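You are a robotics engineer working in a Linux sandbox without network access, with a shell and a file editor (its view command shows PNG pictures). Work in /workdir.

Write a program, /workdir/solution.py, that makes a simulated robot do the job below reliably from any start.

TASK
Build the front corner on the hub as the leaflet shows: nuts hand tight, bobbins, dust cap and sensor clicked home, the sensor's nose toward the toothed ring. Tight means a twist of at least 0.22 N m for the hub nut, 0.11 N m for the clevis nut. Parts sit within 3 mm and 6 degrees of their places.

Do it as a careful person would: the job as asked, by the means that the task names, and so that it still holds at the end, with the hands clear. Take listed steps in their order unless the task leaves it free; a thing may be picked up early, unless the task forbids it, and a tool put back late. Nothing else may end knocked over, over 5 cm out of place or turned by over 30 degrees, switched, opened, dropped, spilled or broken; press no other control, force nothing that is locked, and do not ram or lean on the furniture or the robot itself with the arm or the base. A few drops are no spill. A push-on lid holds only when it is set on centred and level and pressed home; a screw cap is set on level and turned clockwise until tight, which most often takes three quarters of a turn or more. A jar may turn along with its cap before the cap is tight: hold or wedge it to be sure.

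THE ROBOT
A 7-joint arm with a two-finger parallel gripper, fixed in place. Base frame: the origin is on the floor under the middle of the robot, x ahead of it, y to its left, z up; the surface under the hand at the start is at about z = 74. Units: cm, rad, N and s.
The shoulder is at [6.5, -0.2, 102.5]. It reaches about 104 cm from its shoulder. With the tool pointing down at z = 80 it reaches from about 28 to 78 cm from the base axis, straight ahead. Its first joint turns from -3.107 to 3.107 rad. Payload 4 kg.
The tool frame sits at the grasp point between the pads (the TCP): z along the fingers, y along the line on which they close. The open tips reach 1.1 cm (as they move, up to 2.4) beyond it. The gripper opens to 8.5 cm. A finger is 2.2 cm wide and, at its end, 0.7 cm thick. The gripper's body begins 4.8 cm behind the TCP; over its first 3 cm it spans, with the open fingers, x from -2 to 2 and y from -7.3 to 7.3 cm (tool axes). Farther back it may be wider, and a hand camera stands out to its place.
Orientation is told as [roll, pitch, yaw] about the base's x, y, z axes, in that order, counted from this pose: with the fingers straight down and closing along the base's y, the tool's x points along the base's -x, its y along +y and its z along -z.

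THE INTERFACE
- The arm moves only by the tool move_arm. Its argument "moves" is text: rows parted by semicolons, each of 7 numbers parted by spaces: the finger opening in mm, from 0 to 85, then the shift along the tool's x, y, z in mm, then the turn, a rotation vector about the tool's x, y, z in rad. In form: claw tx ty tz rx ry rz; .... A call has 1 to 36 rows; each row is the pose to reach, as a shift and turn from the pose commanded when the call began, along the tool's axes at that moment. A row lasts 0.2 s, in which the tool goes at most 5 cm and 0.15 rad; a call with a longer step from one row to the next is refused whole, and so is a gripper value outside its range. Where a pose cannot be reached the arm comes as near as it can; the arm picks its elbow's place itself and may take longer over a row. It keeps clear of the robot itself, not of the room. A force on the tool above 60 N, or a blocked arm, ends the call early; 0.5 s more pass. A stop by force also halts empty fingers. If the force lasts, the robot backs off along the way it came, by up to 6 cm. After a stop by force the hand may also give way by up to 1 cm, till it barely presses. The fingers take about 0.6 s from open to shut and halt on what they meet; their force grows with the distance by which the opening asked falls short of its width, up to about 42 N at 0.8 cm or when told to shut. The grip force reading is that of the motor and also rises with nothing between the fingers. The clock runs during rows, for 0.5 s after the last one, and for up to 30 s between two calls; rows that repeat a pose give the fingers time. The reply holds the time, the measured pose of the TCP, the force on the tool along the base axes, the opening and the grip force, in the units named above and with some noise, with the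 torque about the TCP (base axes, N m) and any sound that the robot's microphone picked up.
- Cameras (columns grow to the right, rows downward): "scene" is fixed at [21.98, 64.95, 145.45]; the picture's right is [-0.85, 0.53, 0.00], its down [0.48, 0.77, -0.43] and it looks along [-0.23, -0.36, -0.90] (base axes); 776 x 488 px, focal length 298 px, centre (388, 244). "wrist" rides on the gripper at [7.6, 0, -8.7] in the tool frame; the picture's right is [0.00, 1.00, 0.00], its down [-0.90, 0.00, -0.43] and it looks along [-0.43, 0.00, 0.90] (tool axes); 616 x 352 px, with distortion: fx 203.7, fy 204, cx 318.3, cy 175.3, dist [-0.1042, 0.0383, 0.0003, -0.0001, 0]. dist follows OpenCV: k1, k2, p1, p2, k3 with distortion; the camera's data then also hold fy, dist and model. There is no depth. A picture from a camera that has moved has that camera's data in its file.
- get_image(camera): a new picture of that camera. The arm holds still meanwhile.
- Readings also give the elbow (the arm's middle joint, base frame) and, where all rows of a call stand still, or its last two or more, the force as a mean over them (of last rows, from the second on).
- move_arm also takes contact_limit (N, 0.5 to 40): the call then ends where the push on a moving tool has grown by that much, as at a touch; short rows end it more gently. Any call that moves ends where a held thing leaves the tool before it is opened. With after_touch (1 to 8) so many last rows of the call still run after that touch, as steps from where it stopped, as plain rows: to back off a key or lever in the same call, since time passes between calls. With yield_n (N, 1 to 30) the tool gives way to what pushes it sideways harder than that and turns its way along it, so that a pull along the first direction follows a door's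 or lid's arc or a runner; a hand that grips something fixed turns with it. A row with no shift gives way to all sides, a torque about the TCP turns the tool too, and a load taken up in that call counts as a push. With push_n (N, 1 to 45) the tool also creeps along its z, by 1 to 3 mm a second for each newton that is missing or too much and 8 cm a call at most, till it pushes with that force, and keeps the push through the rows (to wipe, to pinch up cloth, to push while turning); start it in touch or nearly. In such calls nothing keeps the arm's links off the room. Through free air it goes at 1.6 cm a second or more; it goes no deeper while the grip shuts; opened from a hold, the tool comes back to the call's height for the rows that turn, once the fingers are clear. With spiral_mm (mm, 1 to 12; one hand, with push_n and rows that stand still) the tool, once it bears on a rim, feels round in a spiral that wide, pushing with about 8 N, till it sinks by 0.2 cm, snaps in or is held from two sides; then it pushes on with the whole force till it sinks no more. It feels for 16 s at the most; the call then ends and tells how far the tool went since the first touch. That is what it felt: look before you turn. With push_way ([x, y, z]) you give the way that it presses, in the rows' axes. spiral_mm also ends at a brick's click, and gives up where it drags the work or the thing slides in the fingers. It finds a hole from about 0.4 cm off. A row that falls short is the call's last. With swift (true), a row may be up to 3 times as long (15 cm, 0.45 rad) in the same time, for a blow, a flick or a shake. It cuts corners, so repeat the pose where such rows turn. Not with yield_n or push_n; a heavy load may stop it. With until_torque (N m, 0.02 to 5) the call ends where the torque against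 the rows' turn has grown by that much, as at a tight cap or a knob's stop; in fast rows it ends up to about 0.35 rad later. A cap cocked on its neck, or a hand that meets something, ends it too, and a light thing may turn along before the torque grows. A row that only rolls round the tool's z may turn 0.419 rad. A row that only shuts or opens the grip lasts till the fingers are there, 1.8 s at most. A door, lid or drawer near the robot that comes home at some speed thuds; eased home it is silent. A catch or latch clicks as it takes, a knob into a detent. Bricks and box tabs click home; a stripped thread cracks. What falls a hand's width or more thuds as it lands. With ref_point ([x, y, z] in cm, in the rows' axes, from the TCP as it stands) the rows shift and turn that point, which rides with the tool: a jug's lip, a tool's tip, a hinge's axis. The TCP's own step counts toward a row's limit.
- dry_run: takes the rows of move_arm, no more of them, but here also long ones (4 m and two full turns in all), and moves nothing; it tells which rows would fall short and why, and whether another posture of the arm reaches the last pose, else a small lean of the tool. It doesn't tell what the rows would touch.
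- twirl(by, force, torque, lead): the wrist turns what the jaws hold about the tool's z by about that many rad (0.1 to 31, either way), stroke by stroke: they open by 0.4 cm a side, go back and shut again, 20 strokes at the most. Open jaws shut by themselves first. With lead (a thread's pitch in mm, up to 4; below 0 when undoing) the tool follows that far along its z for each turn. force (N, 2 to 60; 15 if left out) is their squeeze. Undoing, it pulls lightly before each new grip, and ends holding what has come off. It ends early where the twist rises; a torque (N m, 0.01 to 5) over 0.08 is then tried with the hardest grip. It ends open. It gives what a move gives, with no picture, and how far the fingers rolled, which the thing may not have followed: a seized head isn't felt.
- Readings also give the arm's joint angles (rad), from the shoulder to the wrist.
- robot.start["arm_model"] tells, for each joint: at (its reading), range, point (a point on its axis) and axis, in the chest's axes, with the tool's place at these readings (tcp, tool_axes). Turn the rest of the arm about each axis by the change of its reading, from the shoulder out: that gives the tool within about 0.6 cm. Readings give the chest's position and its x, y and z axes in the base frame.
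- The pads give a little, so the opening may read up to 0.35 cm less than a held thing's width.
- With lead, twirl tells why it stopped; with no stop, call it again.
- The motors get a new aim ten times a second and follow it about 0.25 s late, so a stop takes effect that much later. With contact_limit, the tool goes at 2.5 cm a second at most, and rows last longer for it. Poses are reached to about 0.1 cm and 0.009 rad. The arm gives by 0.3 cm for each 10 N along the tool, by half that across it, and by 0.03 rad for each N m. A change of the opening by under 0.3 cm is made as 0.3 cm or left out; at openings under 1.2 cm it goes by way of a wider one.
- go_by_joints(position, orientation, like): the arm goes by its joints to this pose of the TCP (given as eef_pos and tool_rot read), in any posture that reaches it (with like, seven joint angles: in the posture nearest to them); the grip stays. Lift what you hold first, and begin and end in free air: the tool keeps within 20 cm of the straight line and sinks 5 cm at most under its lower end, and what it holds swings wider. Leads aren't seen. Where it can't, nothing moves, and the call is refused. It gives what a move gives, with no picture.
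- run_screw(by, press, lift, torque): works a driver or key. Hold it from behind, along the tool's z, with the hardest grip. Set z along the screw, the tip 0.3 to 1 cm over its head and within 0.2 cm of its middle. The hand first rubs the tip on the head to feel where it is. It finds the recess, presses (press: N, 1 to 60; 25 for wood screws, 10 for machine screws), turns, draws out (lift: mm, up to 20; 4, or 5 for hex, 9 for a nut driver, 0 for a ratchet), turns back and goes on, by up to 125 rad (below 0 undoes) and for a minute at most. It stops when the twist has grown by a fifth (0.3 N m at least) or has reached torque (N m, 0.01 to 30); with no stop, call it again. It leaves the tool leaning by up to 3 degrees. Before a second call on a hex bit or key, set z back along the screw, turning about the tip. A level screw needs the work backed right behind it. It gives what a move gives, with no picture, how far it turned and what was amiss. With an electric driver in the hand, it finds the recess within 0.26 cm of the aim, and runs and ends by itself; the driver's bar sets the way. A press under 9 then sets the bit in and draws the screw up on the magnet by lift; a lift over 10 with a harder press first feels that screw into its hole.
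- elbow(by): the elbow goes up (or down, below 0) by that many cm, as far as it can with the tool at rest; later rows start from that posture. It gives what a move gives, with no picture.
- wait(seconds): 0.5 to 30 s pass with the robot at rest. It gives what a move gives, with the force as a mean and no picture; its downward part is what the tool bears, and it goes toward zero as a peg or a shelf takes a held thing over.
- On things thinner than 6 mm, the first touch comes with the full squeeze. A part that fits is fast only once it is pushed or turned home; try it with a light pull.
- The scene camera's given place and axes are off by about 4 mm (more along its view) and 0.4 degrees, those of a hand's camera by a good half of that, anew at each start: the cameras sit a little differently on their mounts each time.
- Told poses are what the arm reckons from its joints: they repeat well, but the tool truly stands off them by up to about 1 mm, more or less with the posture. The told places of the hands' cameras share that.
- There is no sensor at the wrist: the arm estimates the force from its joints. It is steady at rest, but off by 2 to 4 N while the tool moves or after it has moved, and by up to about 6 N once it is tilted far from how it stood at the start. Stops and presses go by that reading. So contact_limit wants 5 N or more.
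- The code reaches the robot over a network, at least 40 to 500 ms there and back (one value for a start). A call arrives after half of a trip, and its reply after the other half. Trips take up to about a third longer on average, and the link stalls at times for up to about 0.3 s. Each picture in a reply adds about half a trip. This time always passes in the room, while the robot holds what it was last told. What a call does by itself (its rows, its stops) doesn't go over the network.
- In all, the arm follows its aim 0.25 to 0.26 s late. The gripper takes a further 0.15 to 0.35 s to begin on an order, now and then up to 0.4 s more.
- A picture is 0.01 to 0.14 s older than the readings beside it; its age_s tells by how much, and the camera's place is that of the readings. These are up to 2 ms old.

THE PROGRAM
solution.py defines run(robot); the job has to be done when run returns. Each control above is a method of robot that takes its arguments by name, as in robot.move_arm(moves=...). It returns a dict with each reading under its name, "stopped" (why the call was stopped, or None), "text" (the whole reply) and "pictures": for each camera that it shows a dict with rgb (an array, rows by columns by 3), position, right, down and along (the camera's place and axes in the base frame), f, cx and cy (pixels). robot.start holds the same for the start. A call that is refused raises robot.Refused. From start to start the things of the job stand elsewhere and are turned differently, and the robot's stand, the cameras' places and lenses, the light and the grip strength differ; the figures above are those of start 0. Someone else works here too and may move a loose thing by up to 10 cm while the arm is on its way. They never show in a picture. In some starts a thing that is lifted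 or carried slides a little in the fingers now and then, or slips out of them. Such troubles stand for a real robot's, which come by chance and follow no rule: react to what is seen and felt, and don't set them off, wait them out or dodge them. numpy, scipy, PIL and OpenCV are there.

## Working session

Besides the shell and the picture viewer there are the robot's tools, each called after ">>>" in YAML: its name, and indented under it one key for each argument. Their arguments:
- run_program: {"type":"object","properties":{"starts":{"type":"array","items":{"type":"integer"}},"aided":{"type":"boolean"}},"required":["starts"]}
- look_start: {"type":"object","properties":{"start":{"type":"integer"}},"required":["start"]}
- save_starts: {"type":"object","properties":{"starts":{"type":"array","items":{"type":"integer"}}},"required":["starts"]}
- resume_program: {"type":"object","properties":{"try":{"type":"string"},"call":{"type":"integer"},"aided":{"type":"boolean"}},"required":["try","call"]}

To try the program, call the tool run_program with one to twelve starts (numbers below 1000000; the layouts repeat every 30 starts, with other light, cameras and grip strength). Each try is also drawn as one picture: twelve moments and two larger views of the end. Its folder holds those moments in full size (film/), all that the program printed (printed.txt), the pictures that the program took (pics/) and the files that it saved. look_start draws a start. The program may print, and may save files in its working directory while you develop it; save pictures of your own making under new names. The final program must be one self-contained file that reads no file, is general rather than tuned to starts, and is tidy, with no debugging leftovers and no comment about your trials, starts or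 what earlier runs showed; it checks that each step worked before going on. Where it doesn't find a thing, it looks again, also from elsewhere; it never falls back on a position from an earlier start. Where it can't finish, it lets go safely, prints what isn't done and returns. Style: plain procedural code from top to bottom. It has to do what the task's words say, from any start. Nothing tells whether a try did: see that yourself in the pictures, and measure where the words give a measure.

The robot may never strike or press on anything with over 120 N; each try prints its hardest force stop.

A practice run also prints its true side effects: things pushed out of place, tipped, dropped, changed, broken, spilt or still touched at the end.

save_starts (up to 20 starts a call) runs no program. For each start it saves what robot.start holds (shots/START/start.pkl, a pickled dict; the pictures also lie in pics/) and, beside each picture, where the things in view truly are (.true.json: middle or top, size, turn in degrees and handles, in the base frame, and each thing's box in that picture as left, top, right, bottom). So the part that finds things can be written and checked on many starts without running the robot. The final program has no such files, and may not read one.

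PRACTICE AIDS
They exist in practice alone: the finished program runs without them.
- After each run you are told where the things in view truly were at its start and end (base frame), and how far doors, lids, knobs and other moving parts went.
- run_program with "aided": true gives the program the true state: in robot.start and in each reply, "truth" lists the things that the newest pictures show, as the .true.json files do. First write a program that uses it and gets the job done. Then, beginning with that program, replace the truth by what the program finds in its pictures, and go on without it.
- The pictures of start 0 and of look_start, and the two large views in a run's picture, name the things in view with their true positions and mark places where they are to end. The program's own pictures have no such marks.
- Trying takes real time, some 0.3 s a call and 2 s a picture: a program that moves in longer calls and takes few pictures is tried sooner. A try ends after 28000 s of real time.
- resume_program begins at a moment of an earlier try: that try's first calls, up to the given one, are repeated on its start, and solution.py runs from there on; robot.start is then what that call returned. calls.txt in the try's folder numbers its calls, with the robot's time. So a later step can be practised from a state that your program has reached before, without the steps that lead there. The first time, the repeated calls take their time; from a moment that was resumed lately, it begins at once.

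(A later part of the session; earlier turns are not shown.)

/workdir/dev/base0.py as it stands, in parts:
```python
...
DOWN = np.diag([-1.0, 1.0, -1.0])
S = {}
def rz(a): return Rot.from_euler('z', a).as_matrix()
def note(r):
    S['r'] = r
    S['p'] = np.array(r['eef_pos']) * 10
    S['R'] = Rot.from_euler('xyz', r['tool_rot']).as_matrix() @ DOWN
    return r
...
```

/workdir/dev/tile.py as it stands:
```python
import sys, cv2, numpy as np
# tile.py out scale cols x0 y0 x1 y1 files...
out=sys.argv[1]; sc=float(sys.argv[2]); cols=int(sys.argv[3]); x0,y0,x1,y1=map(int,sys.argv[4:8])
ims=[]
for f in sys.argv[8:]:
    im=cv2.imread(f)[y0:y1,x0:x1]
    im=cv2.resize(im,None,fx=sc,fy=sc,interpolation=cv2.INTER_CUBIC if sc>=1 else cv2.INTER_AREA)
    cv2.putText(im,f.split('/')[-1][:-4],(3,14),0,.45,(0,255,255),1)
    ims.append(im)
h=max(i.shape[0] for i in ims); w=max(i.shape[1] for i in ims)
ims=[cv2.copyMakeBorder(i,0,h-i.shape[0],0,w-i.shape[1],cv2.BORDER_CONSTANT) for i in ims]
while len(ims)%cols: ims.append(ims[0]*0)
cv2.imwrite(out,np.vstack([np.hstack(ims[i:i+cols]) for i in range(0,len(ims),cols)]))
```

View /workdir/view/a.jpg

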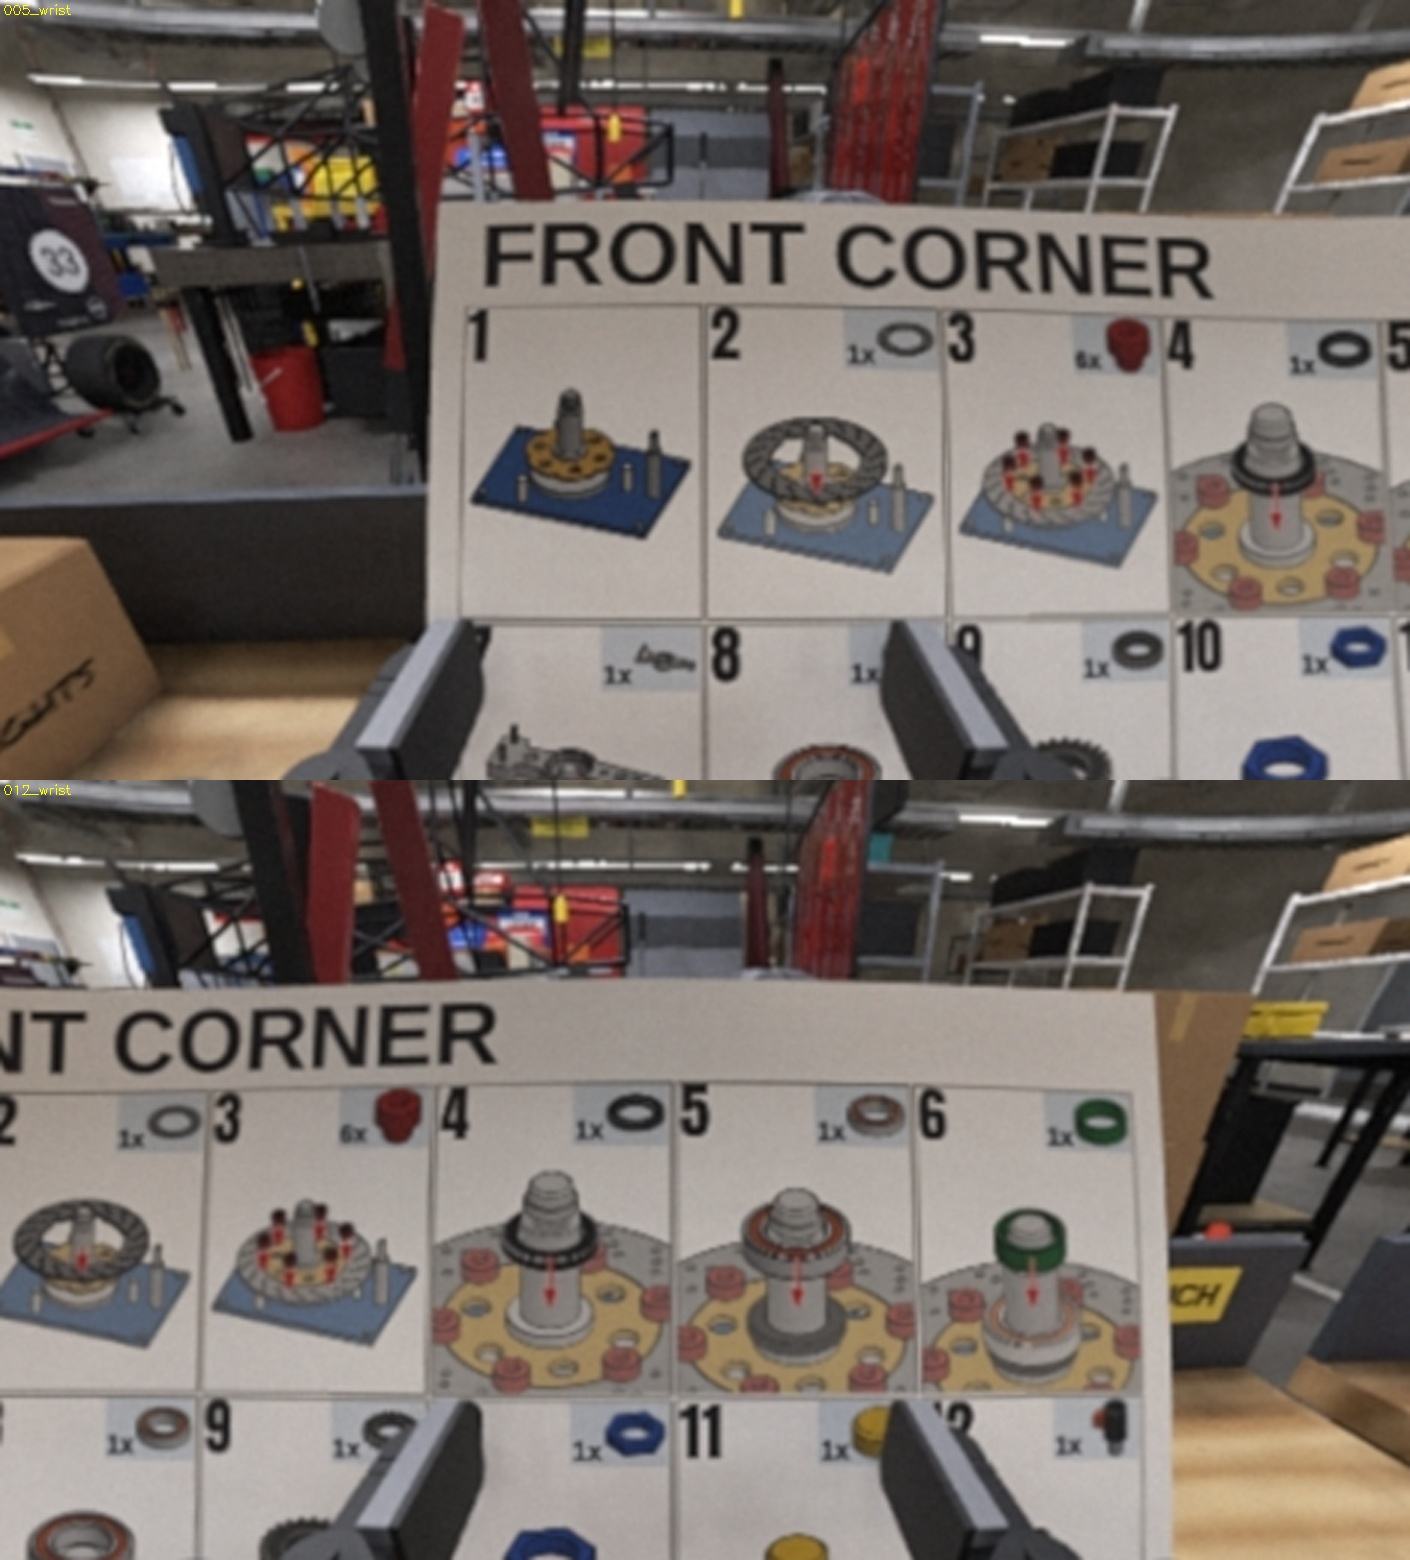

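View /workdir/view/b.jpg

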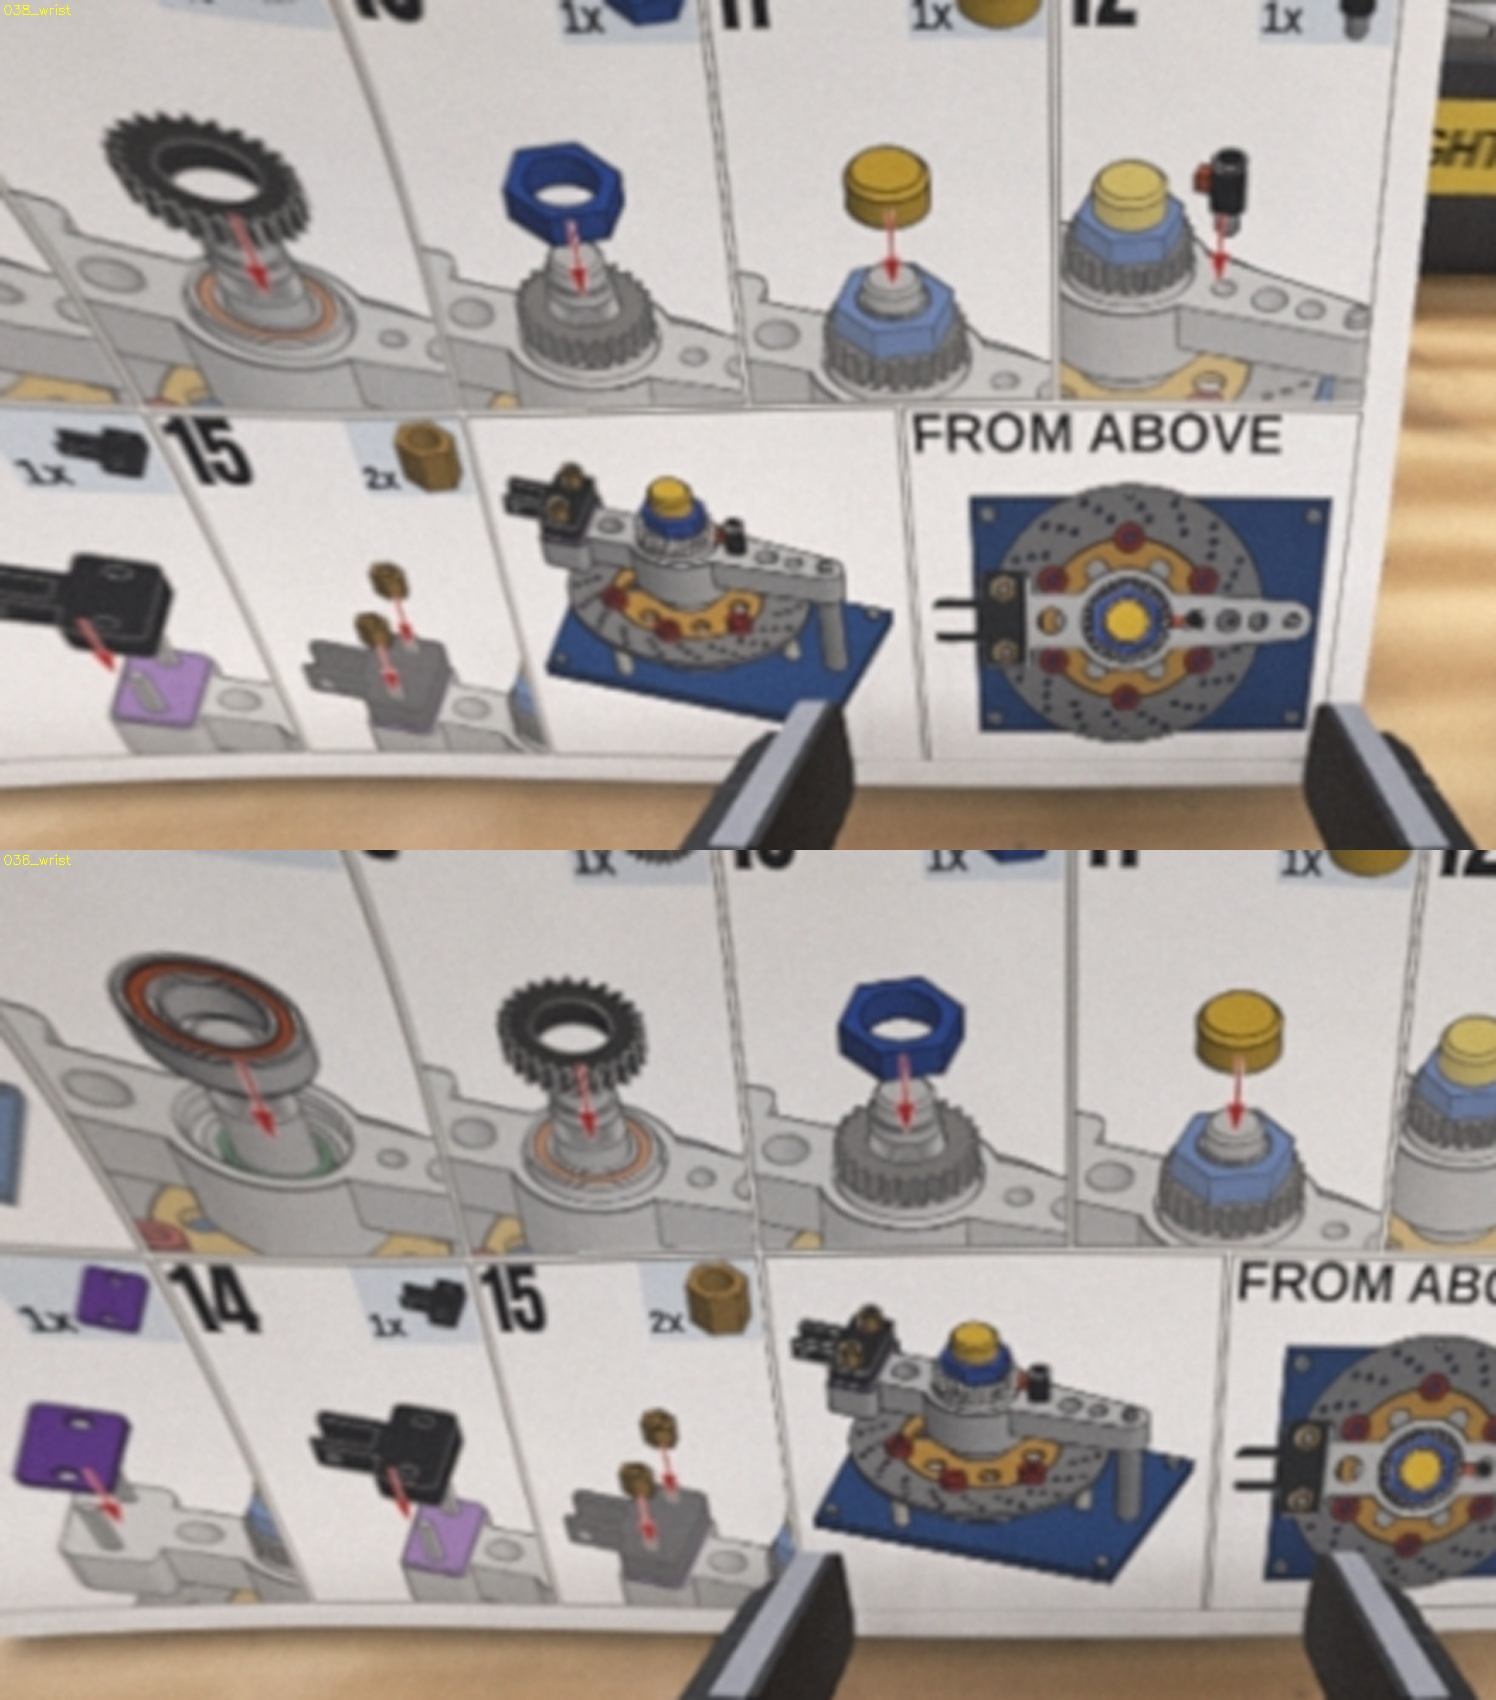

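View /workdir/view/c.jpg

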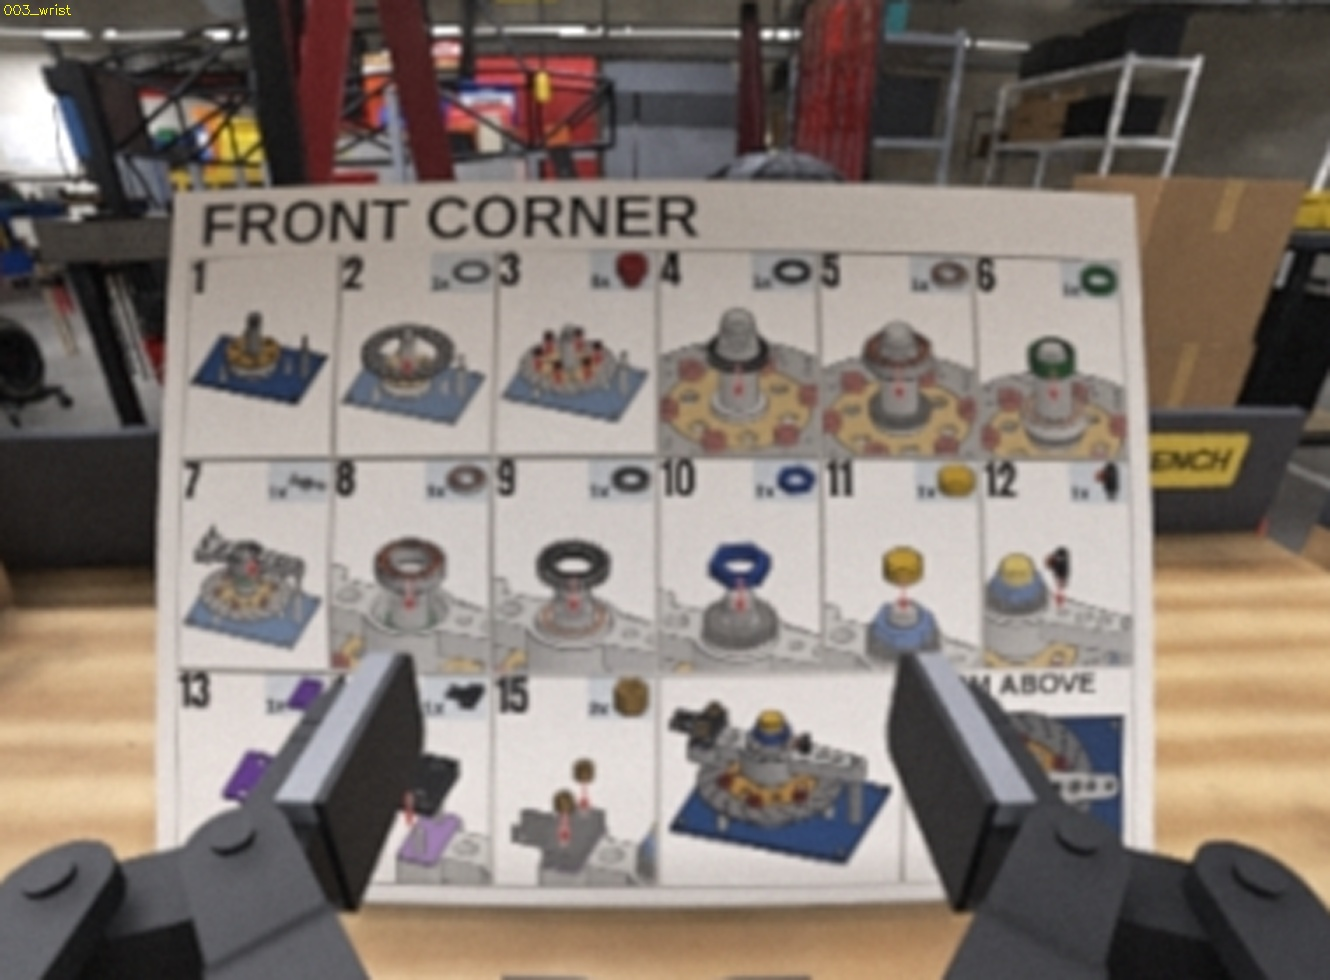

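```bash
cd /workdir
cat > dev/cam.py <<'E'
import numpy as np, cv2, json
def load(f):
    f=f.replace('.png','').replace('.json','')
    j=json.load(open(f+'.json')); j['rgb']=cv2.imread(f+'.png')[:,:,::-1].copy(); return j
def view(j):
    return dict(p=np.array(j['position'])*10,R=np.c_[j['right'],j['down'],j['along']],f=np.array([j['f'],j.get('fy',j['f'])]),c=np.array([j['cx'],j['cy']]),k=np.array(j.get('dist',[0]*5)),rgb=j['rgb'])
def proj(v,P):
    q=(np.asarray(P,float)-v['p'])@v['R']; x=q[...,0]/q[...,2]; y=q[...,1]/q[...,2]; r=x*x+y*y; k=v['k']
    d=1+k[0]*r+k[1]*r*r
    return np.stack([x*d+2*k[2]*x*y+k[3]*(r+2*x*x),y*d+k[2]*(r+2*y*y)+2*k[3]*x*y],-1)*v['f']+v['c']
def ray(v,uv):
    K=np.array([[v['f'][0],0,v['c'][0]],[0,v['f'][1],v['c'][1]],[0,0,1]])
    x=cv2.undistortPointsIter(np.array(uv,float).reshape(-1,1,2),K,v['k'].astype(float),None,None,(3,50,1e-9)).reshape(-1,2)
    return np.c_[x,np.ones(len(x))]@v['R'].T
def onz(v,uv,z):
    d=ray(v,uv); return v['p']+d*((z-v['p'][2])/d[:,2:])
def ortho(v,c,z,half,res,yaw=0,grid=0):
    hx,hy=(half,half) if np.isscalar(half) else half
    X,Y=np.meshgrid(np.arange(-hx,hx+1e-6,res),-np.arange(-hy,hy+1e-6,res)); cs,sn=np.cos(yaw),np.sin(yaw)
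    uv=proj(v,np.stack([c[0]+cs*X-sn*Y,c[1]+sn*X+cs*Y,X*0+z],-1)).astype(np.float32)
    im=cv2.remap(v['rgb'][:,:,::-1],uv[...,0],uv[...,1],cv2.INTER_CUBIC)
    if grid:
        for gx in np.arange(-(hx//grid)*grid,hx+1,grid):
            for gy in np.arange(-(hy//grid)*grid,hy+1,grid):
                cv2.drawMarker(im,(int(round((gx+hx)/res)),int(round((hy-gy)/res))),(0,255,0) if gx or gy else (0,0,255),0,5)
    return im
E
python3 - <<'E'
import sys; sys.path.insert(0,'dev')
from cam import *
import pickle
d=pickle.load(open('shots/14/start.pkl','rb'))
v=view(d['pictures']['wrist'])
cv2.imwrite('view/a.jpg',ortho(v,(400,300),750,350,0.8,grid=50))
E
```

```text
(no output)
```

View /workdir/view/a.jpg

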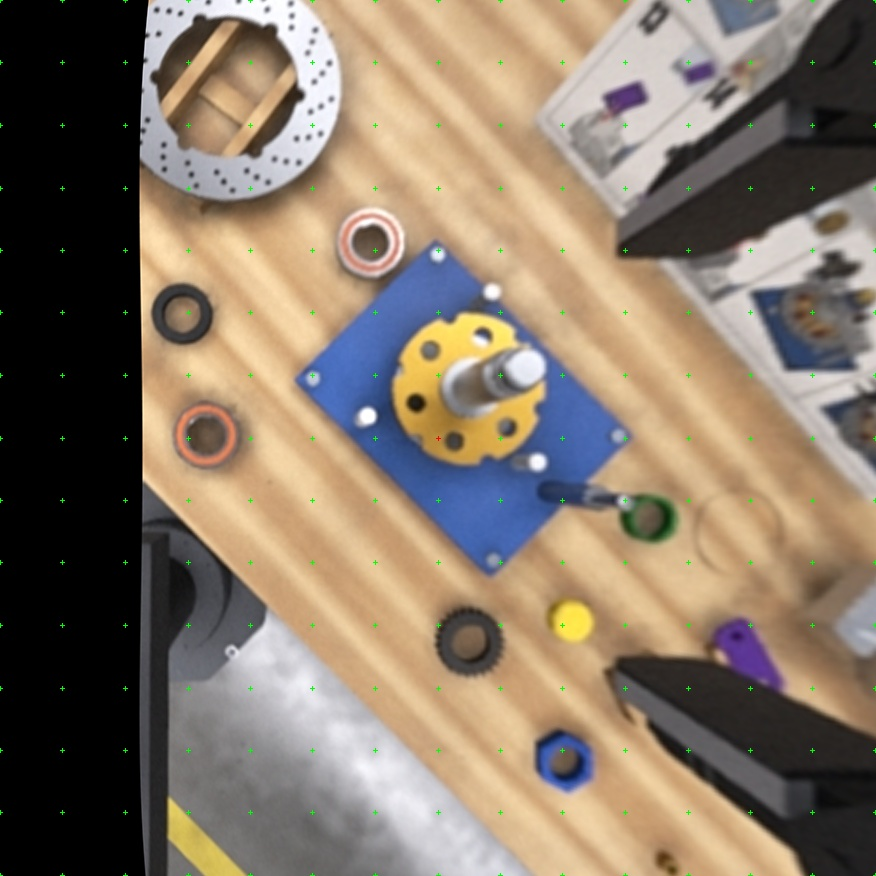

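```bash
cd /workdir; cat >> dev/base0.py <<'E'
def wrap(a, period=2*np.pi): return (a + period / 2) % period - period / 2
def az(p): return np.arctan2(p[1], p[0] - 60)
def yaw_of(R): return np.arctan2(R[1, 0], R[0, 0])
def down(yaw): return rz(yaw + np.pi) @ DOWN
def travel(robot, p, yaw, claw=85, tilt=0, **kw):
    p = np.array(p, float); p0 = S['p']; R0 = S['R']
    y0 = np.arctan2(R0[0, 1], -R0[1, 1]); t0 = np.arcsin(-R0[2, 0])
    y0 = az(p0) + wrap(y0 - az(p0)); y1 = az(p) + wrap(yaw - az(p))
    n = int(max(np.linalg.norm(p - p0) / 45, np.hypot(y1 - y0, tilt - t0) / 0.135)) + 1
    way = [(p0 + (p - p0) * k / n, down(y0 + (y1 - y0) * k / n) @ Rot.from_euler('y', -(t0 + (tilt - t0) * k / n)).as_matrix()) for k in range(1, n + 1)]
    way.append(way[-1])
    while way:
        rows = [np.r_[claw, S['R'].T @ (q - S['p']), Rot.from_matrix(S['R'].T @ R).as_rotvec()] for q, R in way[:22]]
        way = way[22:]
        r = note(robot.move_arm(moves=';'.join(' '.join('%.4f' % v for v in r) for r in rows), **kw))
        if r['stopped']: print(r['stopped']); break
    return r
PICS = []
def snap(robot, tag):
    pic = robot.get_image(camera='wrist')['pictures']['wrist']
    PICS.append(dict(pic, tag=tag, tp=S['p'], tR=S['R'], q=S['r']['joint angles'], width=S['r']['width']))
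E
cat > dev/e2.py <<'E'
def run(robot):
    note(robot.start)
    T = [('hub', 410, 335, 880), ('disc', 228, 583, 800), ('tray', 20, 530, 800), ('seal', 189, 406, 750), ('bearing', 210, 306, 753), ('toothed', 426, 137, 750), ('hubnut', 503, 42, 770),
         ('cap', 508, 156, 770), ('sensor', 566, 105, 781), ('spacer', 572, 240, 800), ('shim', 648, 127, 775), ('nut', 589, -43, 751), ('clevis', 774, -44, 752), ('upright', 793, 109, 800)]
    ws = [2.1, 0, -2.1]
    for name, x, y, z in T:
        c = np.array([x, y, z + 25.])
        travel(robot, [x, y, 930], az(c) + ws[0])
        for w in ws:
            yaw = az(c) + w
            for off in (15, 75):
                p = c - off * np.array([np.cos(yaw), np.sin(yaw), 0])
                if name in ('spacer', 'cap', 'toothed') and off > 50: p[2] = max(p[2], 870 if name == 'spacer' else 810)
                r = travel(robot, p, yaw)
                print(name, w, off, np.round(S['p'] - p, 1), np.round(Rot.from_matrix(down(yaw).T @ S['R']).as_rotvec(), 4), r['joint angles'], r['wrist_force'], r["joints allow a turn about the tool's z of"])
                snap(robot, name)
            if w != ws[-1]: travel(robot, c + [0, 0, 30], yaw)
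        ws = ws[::-1]
        travel(robot, [S['p'][0], S['p'][1], 930], yaw)
    pickle.dump(PICS, open('pics.pkl', 'wb'))
E
cat dev/base0.py dev/e2.py > solution.py
```

```text
(no output)
```

>>> run_program:
  starts: [14]

```text
start 14: the program ran to its end; ended at 365 s after 224 calls; force stops 0; side effects: none; picture: runs/005_start14/film.png
truly, at the start (base frame, cm): floating brake disc middle [22.8, 58.3, 75.8], turned -37.0 degrees; seal ring middle [18.9, 40.6, 74.4], turned -43.0 degrees; wheel bearing middle [21.0, 30.6, 74.6], turned 127.0 degrees; bearing spacer middle [57.2, 24.0, 74.7], turned 55.0 degrees; front upright middle [79.3, 10.9, 76.9], turned -44.0 degrees; wheel bearing middle [34.3, 46.3, 74.6], turned 124.0 degrees; toothed speed ring middle [42.6, 13.7, 74.5], turned -84.0 degrees; camber shim middle [64.8, 12.7, 75.3], turned 30.0 degrees; ball joint clevis middle [77.4, -4.4, 74.6], turned -119.0 degrees; hub nut middle [50.3, 4.2, 74.6], turned -59.0 degrees; dust cap middle [50.8, 15.6, 74.7], turned 133.0 degrees; speed sensor middle [56.6, 10.5, 76.3], turned -65.0 degrees; clevis nut middle [69.1, 1.9, 74.5], turned -84.0 degrees; clevis nut middle [58.9, -4.3, 74.5], turned -6.0 degrees; sensor rest middle [56.7, 10.2, 74.8], turned -65.0 degrees; leaflet middle [68.9, 47.5, 87.3], turned -49.0 degrees
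truly, at the end (base frame, cm): floating brake disc middle [22.8, 58.3, 75.8], turned -37.0 degrees; wheel bearing middle [21.0, 30.6, 74.6], turned 127.0 degrees; bearing spacer middle [57.2, 24.0, 74.7], turned 55.0 degrees; front upright middle [77.8, 10.8, 76.9], turned -73.0 degrees; wheel bearing middle [34.3, 46.3, 74.6], turned 124.0 degrees; toothed speed ring middle [42.6, 13.7, 74.5], turned -84.0 degrees; camber shim middle [64.8, 12.7, 75.3], turned 30.0 degrees; ball joint clevis middle [77.4, -4.4, 74.6], turned -119.0 degrees; hub nut middle [50.3, 4.2, 74.6], turned -59.0 degrees; dust cap middle [50.8, 15.6, 74.7], turned 133.0 degrees; speed sensor middle [56.6, 10.5, 76.3], turned -65.0 degrees; clevis nut middle [69.1, 1.9, 74.5], turned -84.0 degrees; clevis nut middle [58.9, -4.3, 74.5], turned -6.0 degrees; shim rest middle [64.8, 12.8, 74.6], turned -60.0 degrees; sensor rest middle [56.7, 10.2, 74.8], turned -65.0 degrees; leaflet middle [68.9, 47.5, 87.3], turned -49.0 degrees
0.002  -0.003   0.0025] [0.209, 0.876, 0.475, 1.513, -0.483, 0.869, -1.749] [0.0, -0.4, 0.8] [1.745, -5.934]
nut -2.1 75 [-0.1 -0.5  0. ] [ 0.007  -0.002  -0.0025] [0.29, 0.934, 0.487, 1.384, -0.483, 0.935, -1.864] [-0.1, 1.2, 0.4] [1.571, -5.934]
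nut 0 15 [-0.2  0.1 -0.2] [0.     0.     0.0015] [-0.119, 0.806, -0.059, 1.593, 0.065, 0.744, -0.051] [-0.5, 0.1, 0.1] [3.84, -3.84]
nut 0 75 [-0.6  0.4  0.6] [-0.      0.002   0.0025] [-0.122, 0.714, -0.058, 1.82, 0.068, 0.609, -0.061] [0.3, 0.1, 0.8] [4.014, -4.014]
nut 2.1 15 [-0.4  0.  -0.6] [ 0.002  -0.     -0.0057] [-0.426, 0.934, -0.576, 1.487, 0.595, 0.901, 1.682] [0.2, 1.2, 1.8] [5.934, -1.745]
nut 2.1 75 [ 0.  -0.3 -0.3] [0.001  0.004  0.0053] [-0.492, 0.995, -0.583, 1.339, 0.586, 0.984, 1.808] [-0.7, -0.1, 0.4] [5.934, -1.571]
clevis 2.1 15 [-0.4 -1.  -0.2] [ 0.002   0.002  -0.0001] [-0.147, 1.386, -0.545, 0.298, 0.536, 1.503, 2.032] [0.5, -0.8, -0.4] [5.236, -1.047]
clevis 2.1 75 [-17.7  32.5  -0.1] [-0.002  -0.007  -0.0001] [-0.108, 1.489, -0.532, 0.019, 0.536, 1.63, 2.138] [-0.1, -0.1, 0.7] [5.061, -0.873]
clevis 0 15 [ 0.4 -0.3  0.4] [ 0.003  -0.005   0.0051] [-0.129, 1.253, -0.267, 0.571, 0.258, 1.342, -0.084] [-0.5, -0.5, 0.1] [3.142, -3.316]
clevis 0 75 [-1.1  0.2 -0.1] [-0.002   0.005   0.0031] [-0.188, 1.065, -0.302, 1.028, 0.302, 1.084, -0.171] [1.0, 0.0, 1.1] [3.491, -3.491]
clevis -2.1 15 [0.2 0.  0.5] [-0.004 -0.007 -0.001] [-0.049, 1.347, -0.005, 0.325, -0.002, 1.47, -2.112] [-1.2, -1.1, 1.2] [0.873, -5.236]
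clevis -2.1 75 [-22.2 -30.6   0.8] [ 0.001 -0.005  0.002] [-0.019, 1.473, 0.03, 0.03, -0.031, 1.635, -2.143] [-0.7, 0.1, 0.2] [0.873, -5.061]
upright -2.1 15 [ -9.1 -90.3   2.9] [ 0.0095 -0.0063  0.1422] [0.045, 1.398, 0.227, 0.035, -0.227, 1.696, -2.133] [-0.5, -0.6, 0.9] [0.873, -5.061]
upright -2.1 75 [ -31.  -134.2    2.2] [ 0.0126 -0.0082  0.1303] [0.063, 1.4, 0.23, 0.035, -0.23, 1.693, -2.136] [-0.3, -1.3, 0.7] [0.873, -5.061]
upright 0 15 [-0.7 -0.2 -0.2] [ 0.     0.    -0.003] [0.227, 1.454, 2.297, 0.162, -2.276, 1.794, 0.047] [-0.6, 0.0, 0.5] [3.142, -2.967]
upright 0 75 [ 0.3  0.5 -0.2] [ 0.002 -0.    -0.003] [0.445, 1.634, 2.306, 0.848, -2.157, 2.049, 0.38] [-0.3, 0.5, -0.3] [3.491, -2.618]
upright 2.1 15 [-21.8   6.3  18. ] [-0.0122  0.0067  1.645 ] [0.182, 1.389, 2.084, 0.038, -2.079, 1.759, 0.456] [0.1, 0.2, 1.7] [3.491, -2.618]
upright 2.1 75 [-57.3  49.1  16.4] [-0.0177  0.0075  1.516 ] [0.168, 1.388, 2.072, 0.023, -2.07, 1.747, 0.583] [-0.2, 1.0, 0.1] [3.665, -2.443]
```

```bash
cd /workdir; head -20 runs/005_start14/printed.txt; ls runs/005_start14; cat > dev/show.py <<'E'
import sys, pickle, cv2, numpy as np
# show.py pkl scale cols x0 y0 x1 y1 idx...
P=pickle.load(open(sys.argv[1],'rb')); sc=float(sys.argv[2]); cols=int(sys.argv[3]); x0,y0,x1,y1=map(int,sys.argv[4:8])
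idx=[]
for a in sys.argv[8:]:
    idx+= [int(a)] if a.lstrip('-').isdigit() else [i for i,p in enumerate(P) if p['tag']==a]
ims=[]
for i in idx:
    im=cv2.resize(P[i]['rgb'][y0:y1,x0:x1,::-1],None,fx=sc,fy=sc,interpolation=cv2.INTER_CUBIC if sc>=1 else cv2.INTER_AREA)
    cv2.putText(im,f"{i} {P[i]['tag']}",(3,14),0,.5,(0,255,255),1); ims.append(im)
while len(ims)%cols: ims.append(ims[0]*0)
cv2.imwrite('view/a.jpg',np.vstack([np.hstack(ims[i:i+cols]) for i in range(0,len(ims),cols)]),[1,92])
E
python3 dev/show.py runs/005_start14/pics.pkl 1.7 2 100 0 540 290 hub
```

```text
hub 2.1 15 [-0.6  0.3 -0.2] [ 0.      0.     -0.0021] [0.696, 0.565, -0.061, 1.562, 0.038, 1.014, 2.096] [0.2, 0.8, 0.6] [6.109, -1.745]
hub 2.1 75 [ 0.3 -0.4 -0.1] [ 0.      0.001  -0.0021] [0.613, 0.637, -0.038, 1.428, 0.024, 1.077, 2.21] [0.3, -0.1, 1.1] [6.109, -1.571]
hub 0 15 [-0.3 -0.1 -0.5] [0.002  0.002  0.0009] [1.079, 0.545, 0.483, 1.66, -0.291, 1.007, 0.265] [-0.7, 0.2, 1.6] [4.014, -4.014]
hub 0 75 [-0.4  0.2  0.5] [-0.005  -0.002  -0.0011] [1.126, 0.424, 0.496, 1.859, -0.241, 0.918, 0.243] [-0.4, 0.6, 0.8] [4.189, -4.189]
hub -2.1 15 [-0.2  0.1  0.4] [ 0.002   0.003  -0.0019] [1.374, 0.731, 1.005, 1.587, -0.648, 1.19, -1.571] [-0.2, 0.3, 0.7] [1.745, -6.109]
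hub -2.1 75 [ 0.3 -0.3 -0.2] [ 0.002  -0.003  -0.0029] [1.408, 0.789, 0.974, 1.457, -0.67, 1.248, -1.693] [0.1, -0.2, 0.9] [1.571, -5.934]
disc -2.1 15 [-0.6  0.6  0.5] [ 0.     -0.002   0.0018] [1.653, 1.018, 0.789, 1.147, -0.695, 1.236, -1.71] [0.4, 0.3, 0.5] [1.571, -5.585]
disc -2.1 75 [-0.6  0.1 -0.4] [0.     0.     0.0018] [1.686, 1.093, 0.801, 0.962, -0.717, 1.326, -1.843] [-0.9, 0.1, 1.1] [1.222, -5.411]
disc 0 15 [ 0.8  0.9 -0.2] [-0.007  -0.002  -0.0014] [1.454, 0.885, 0.326, 1.241, -0.281, 1.059, 0.188] [-0.3, 0.6, 1.6] [3.665, -3.665]
disc 0 75 [-1.1 -0.2 -0.4] [0.005  0.002  0.0006] [1.485, 0.763, 0.34, 1.513, -0.302, 0.915, 0.243] [-0.6, 0.3, 0.5] [3.665, -3.84]
disc 2.1 15 [0.1 0.8 0.1] [-0.001  -0.003   0.0026] [1.194, 0.93, -0.162, 1.124, 0.148, 1.094, 2.028] [0.2, 0.1, 0.7] [5.76, -1.396]
disc 2.1 75 [-0.4 -0.7 -0.4] [-0.002   0.005  -0.0024] [1.119, 1.016, -0.175, 0.937, 0.155, 1.201, 2.126] [0.1, -0.4, 0.8] [5.76, -1.047]
tray 2.1 15 [-0.1 -0.2  0.1] [ 0.002   0.003  -0.0005] [1.478, 0.787, -0.244, 1.459, 0.215, 0.927, 1.962] [0.2, 0.2, 0.5] [3.142, -1.571]
tray 2.1 75 [0.6 0.5 0.1] [ 0.003   0.003  -0.0005] [1.396, 0.855, -0.255, 1.309, 0.225, 1.009, 2.059] [-0.1, 0.5, 0.0] [4.014, -1.396]
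tray 0 15 [-0.2  0.7  0.1] [ 0.002  -0.002   0.0035] [1.822, 0.735, 0.297, 1.564, -0.26, 0.883, 0.209] [-0.3, 0.1, 2.6] [0.873, -3.84]
tray 0 75 [ 0.3 -0.5 -0.2] [-0.004   0.     -0.0035] [1.785, 0.623, 0.209, 1.791, -0.175, 0.745, 0.162] [0.3, 0.4, 0.6] [0.0, -4.014]
tray -2.1 15 [0.1 0.6 0. ] [ 0.002  -0.007   0.0067] [1.958, 0.803, 0.513, 1.489, -0.452, 0.965, -1.777] [-0.3, -0.3, 1.6] [0.0, -5.934]
tray -2.1 75 [ 0.1 -0.5  0. ] [-0.003   0.     -0.0023] [1.93, 0.845, 0.328, 1.333, -0.291, 1.014, -2.0] [0.5, 0.4, 0.2] [0.0, -5.934]
seal -2.1 15 [0.3 0.6 0. ] [ 0.002   0.002  -0.0043] [1.403, 0.686, 0.162, 1.897, -0.187, 0.571, -1.953] [-0.6, 1.0, 2.1] [1.745, -6.283]
seal -2.1 75 [-0.4  0.2  0.6] [0.002  0.002  0.0027] [1.522, 0.735, 0.183, 1.777, -0.201, 0.648, -2.065] [0.0, 0.5, 1.0] [1.396, -6.283]
calls.txt
film
film.png
pics
pics.pkl
printed.txt
solution.py
```

View /workdir/view/a.jpg

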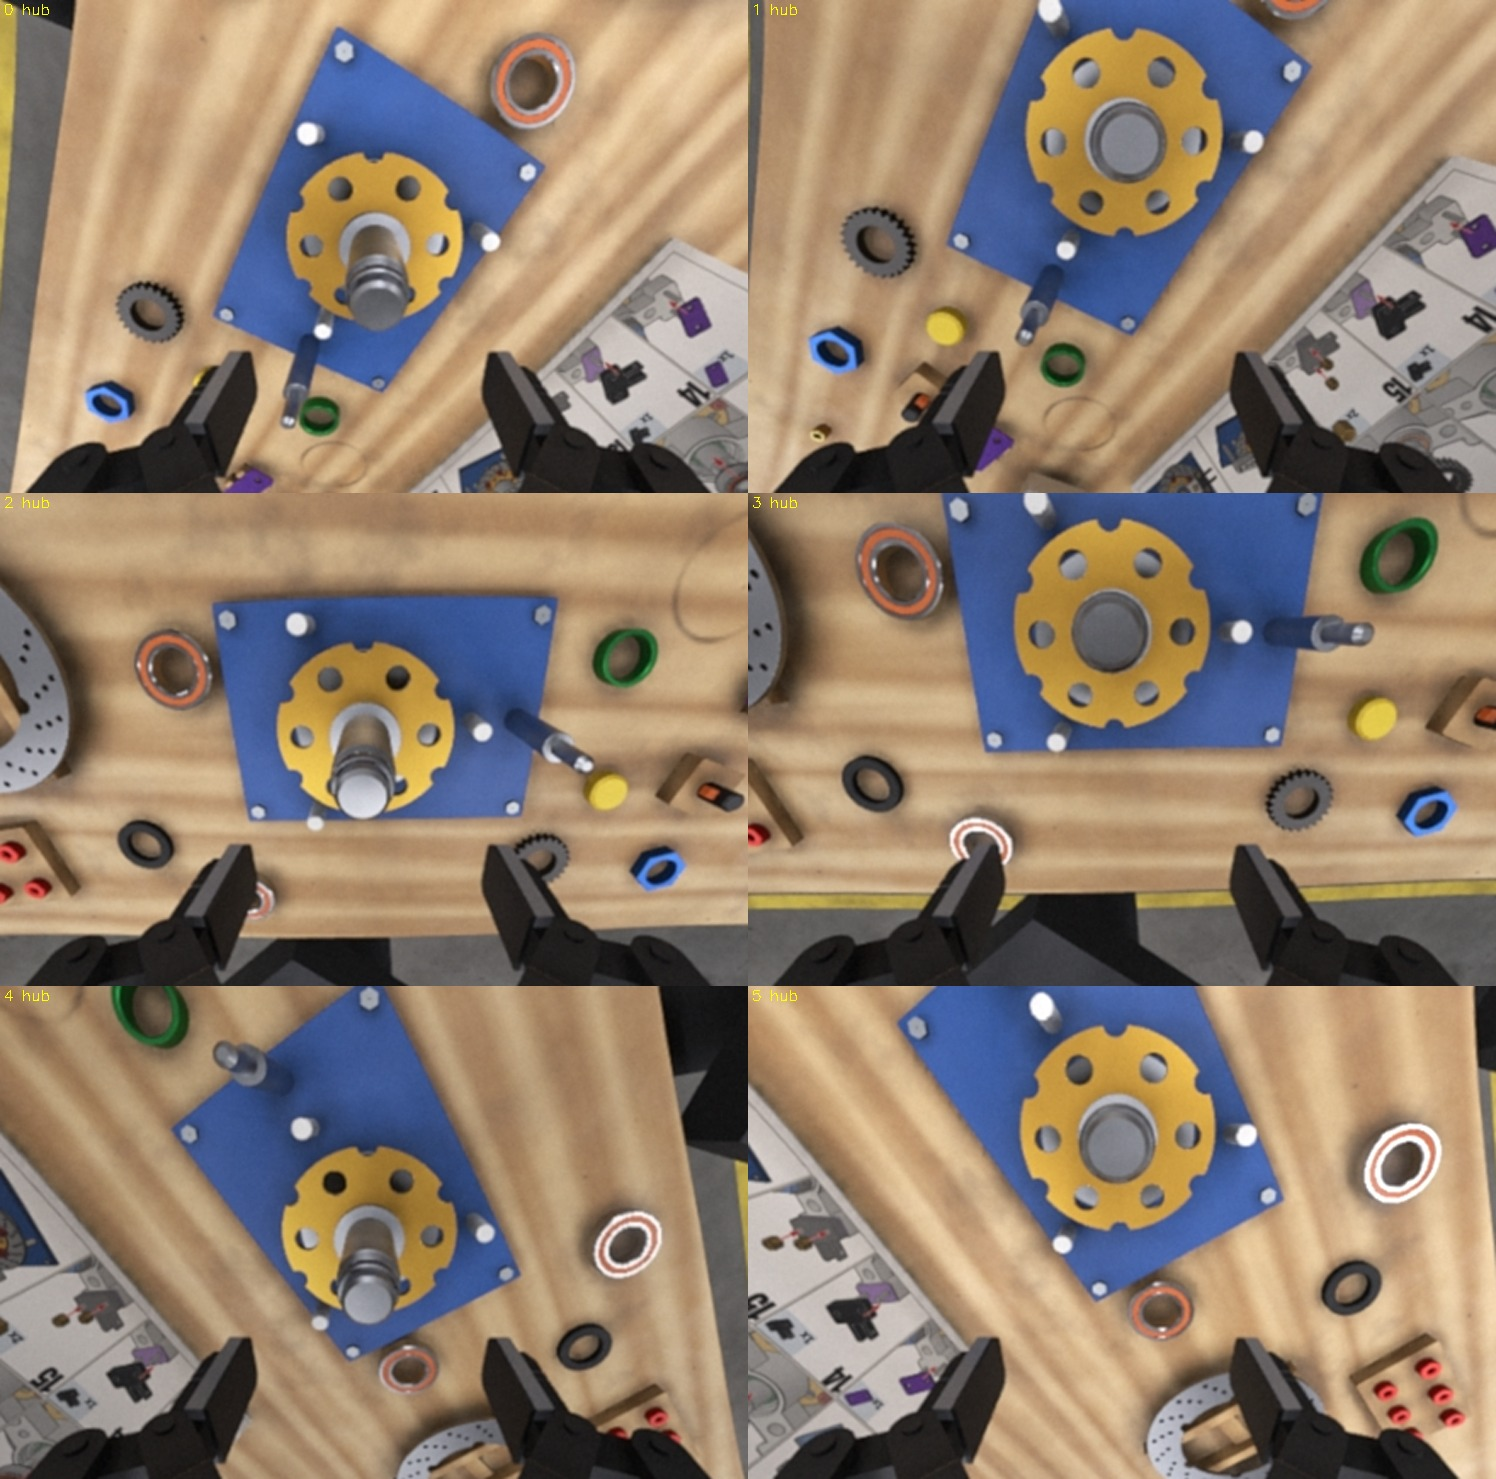

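```bash
cd /workdir; python3 dev/show.py runs/005_start14/pics.pkl 1.7 2 100 0 540 290 6 9 12 15 80 81; cp view/a.jpg view/b.jpg;  python3 dev/show.py runs/005_start14/pics.pkl 2.4 4 240 100 400 230 18 24 30 36 42 48 50 52 54 60 62 66 72 74 76 68; cp view/a.jpg view/c.jpg;  python3 dev/show.py runs/005_start14/pics.pkl 2.4 4 240 10 400 150 19 25 31 37 43 49 51 55 61 63 67 75
```

```text
(no output)
```

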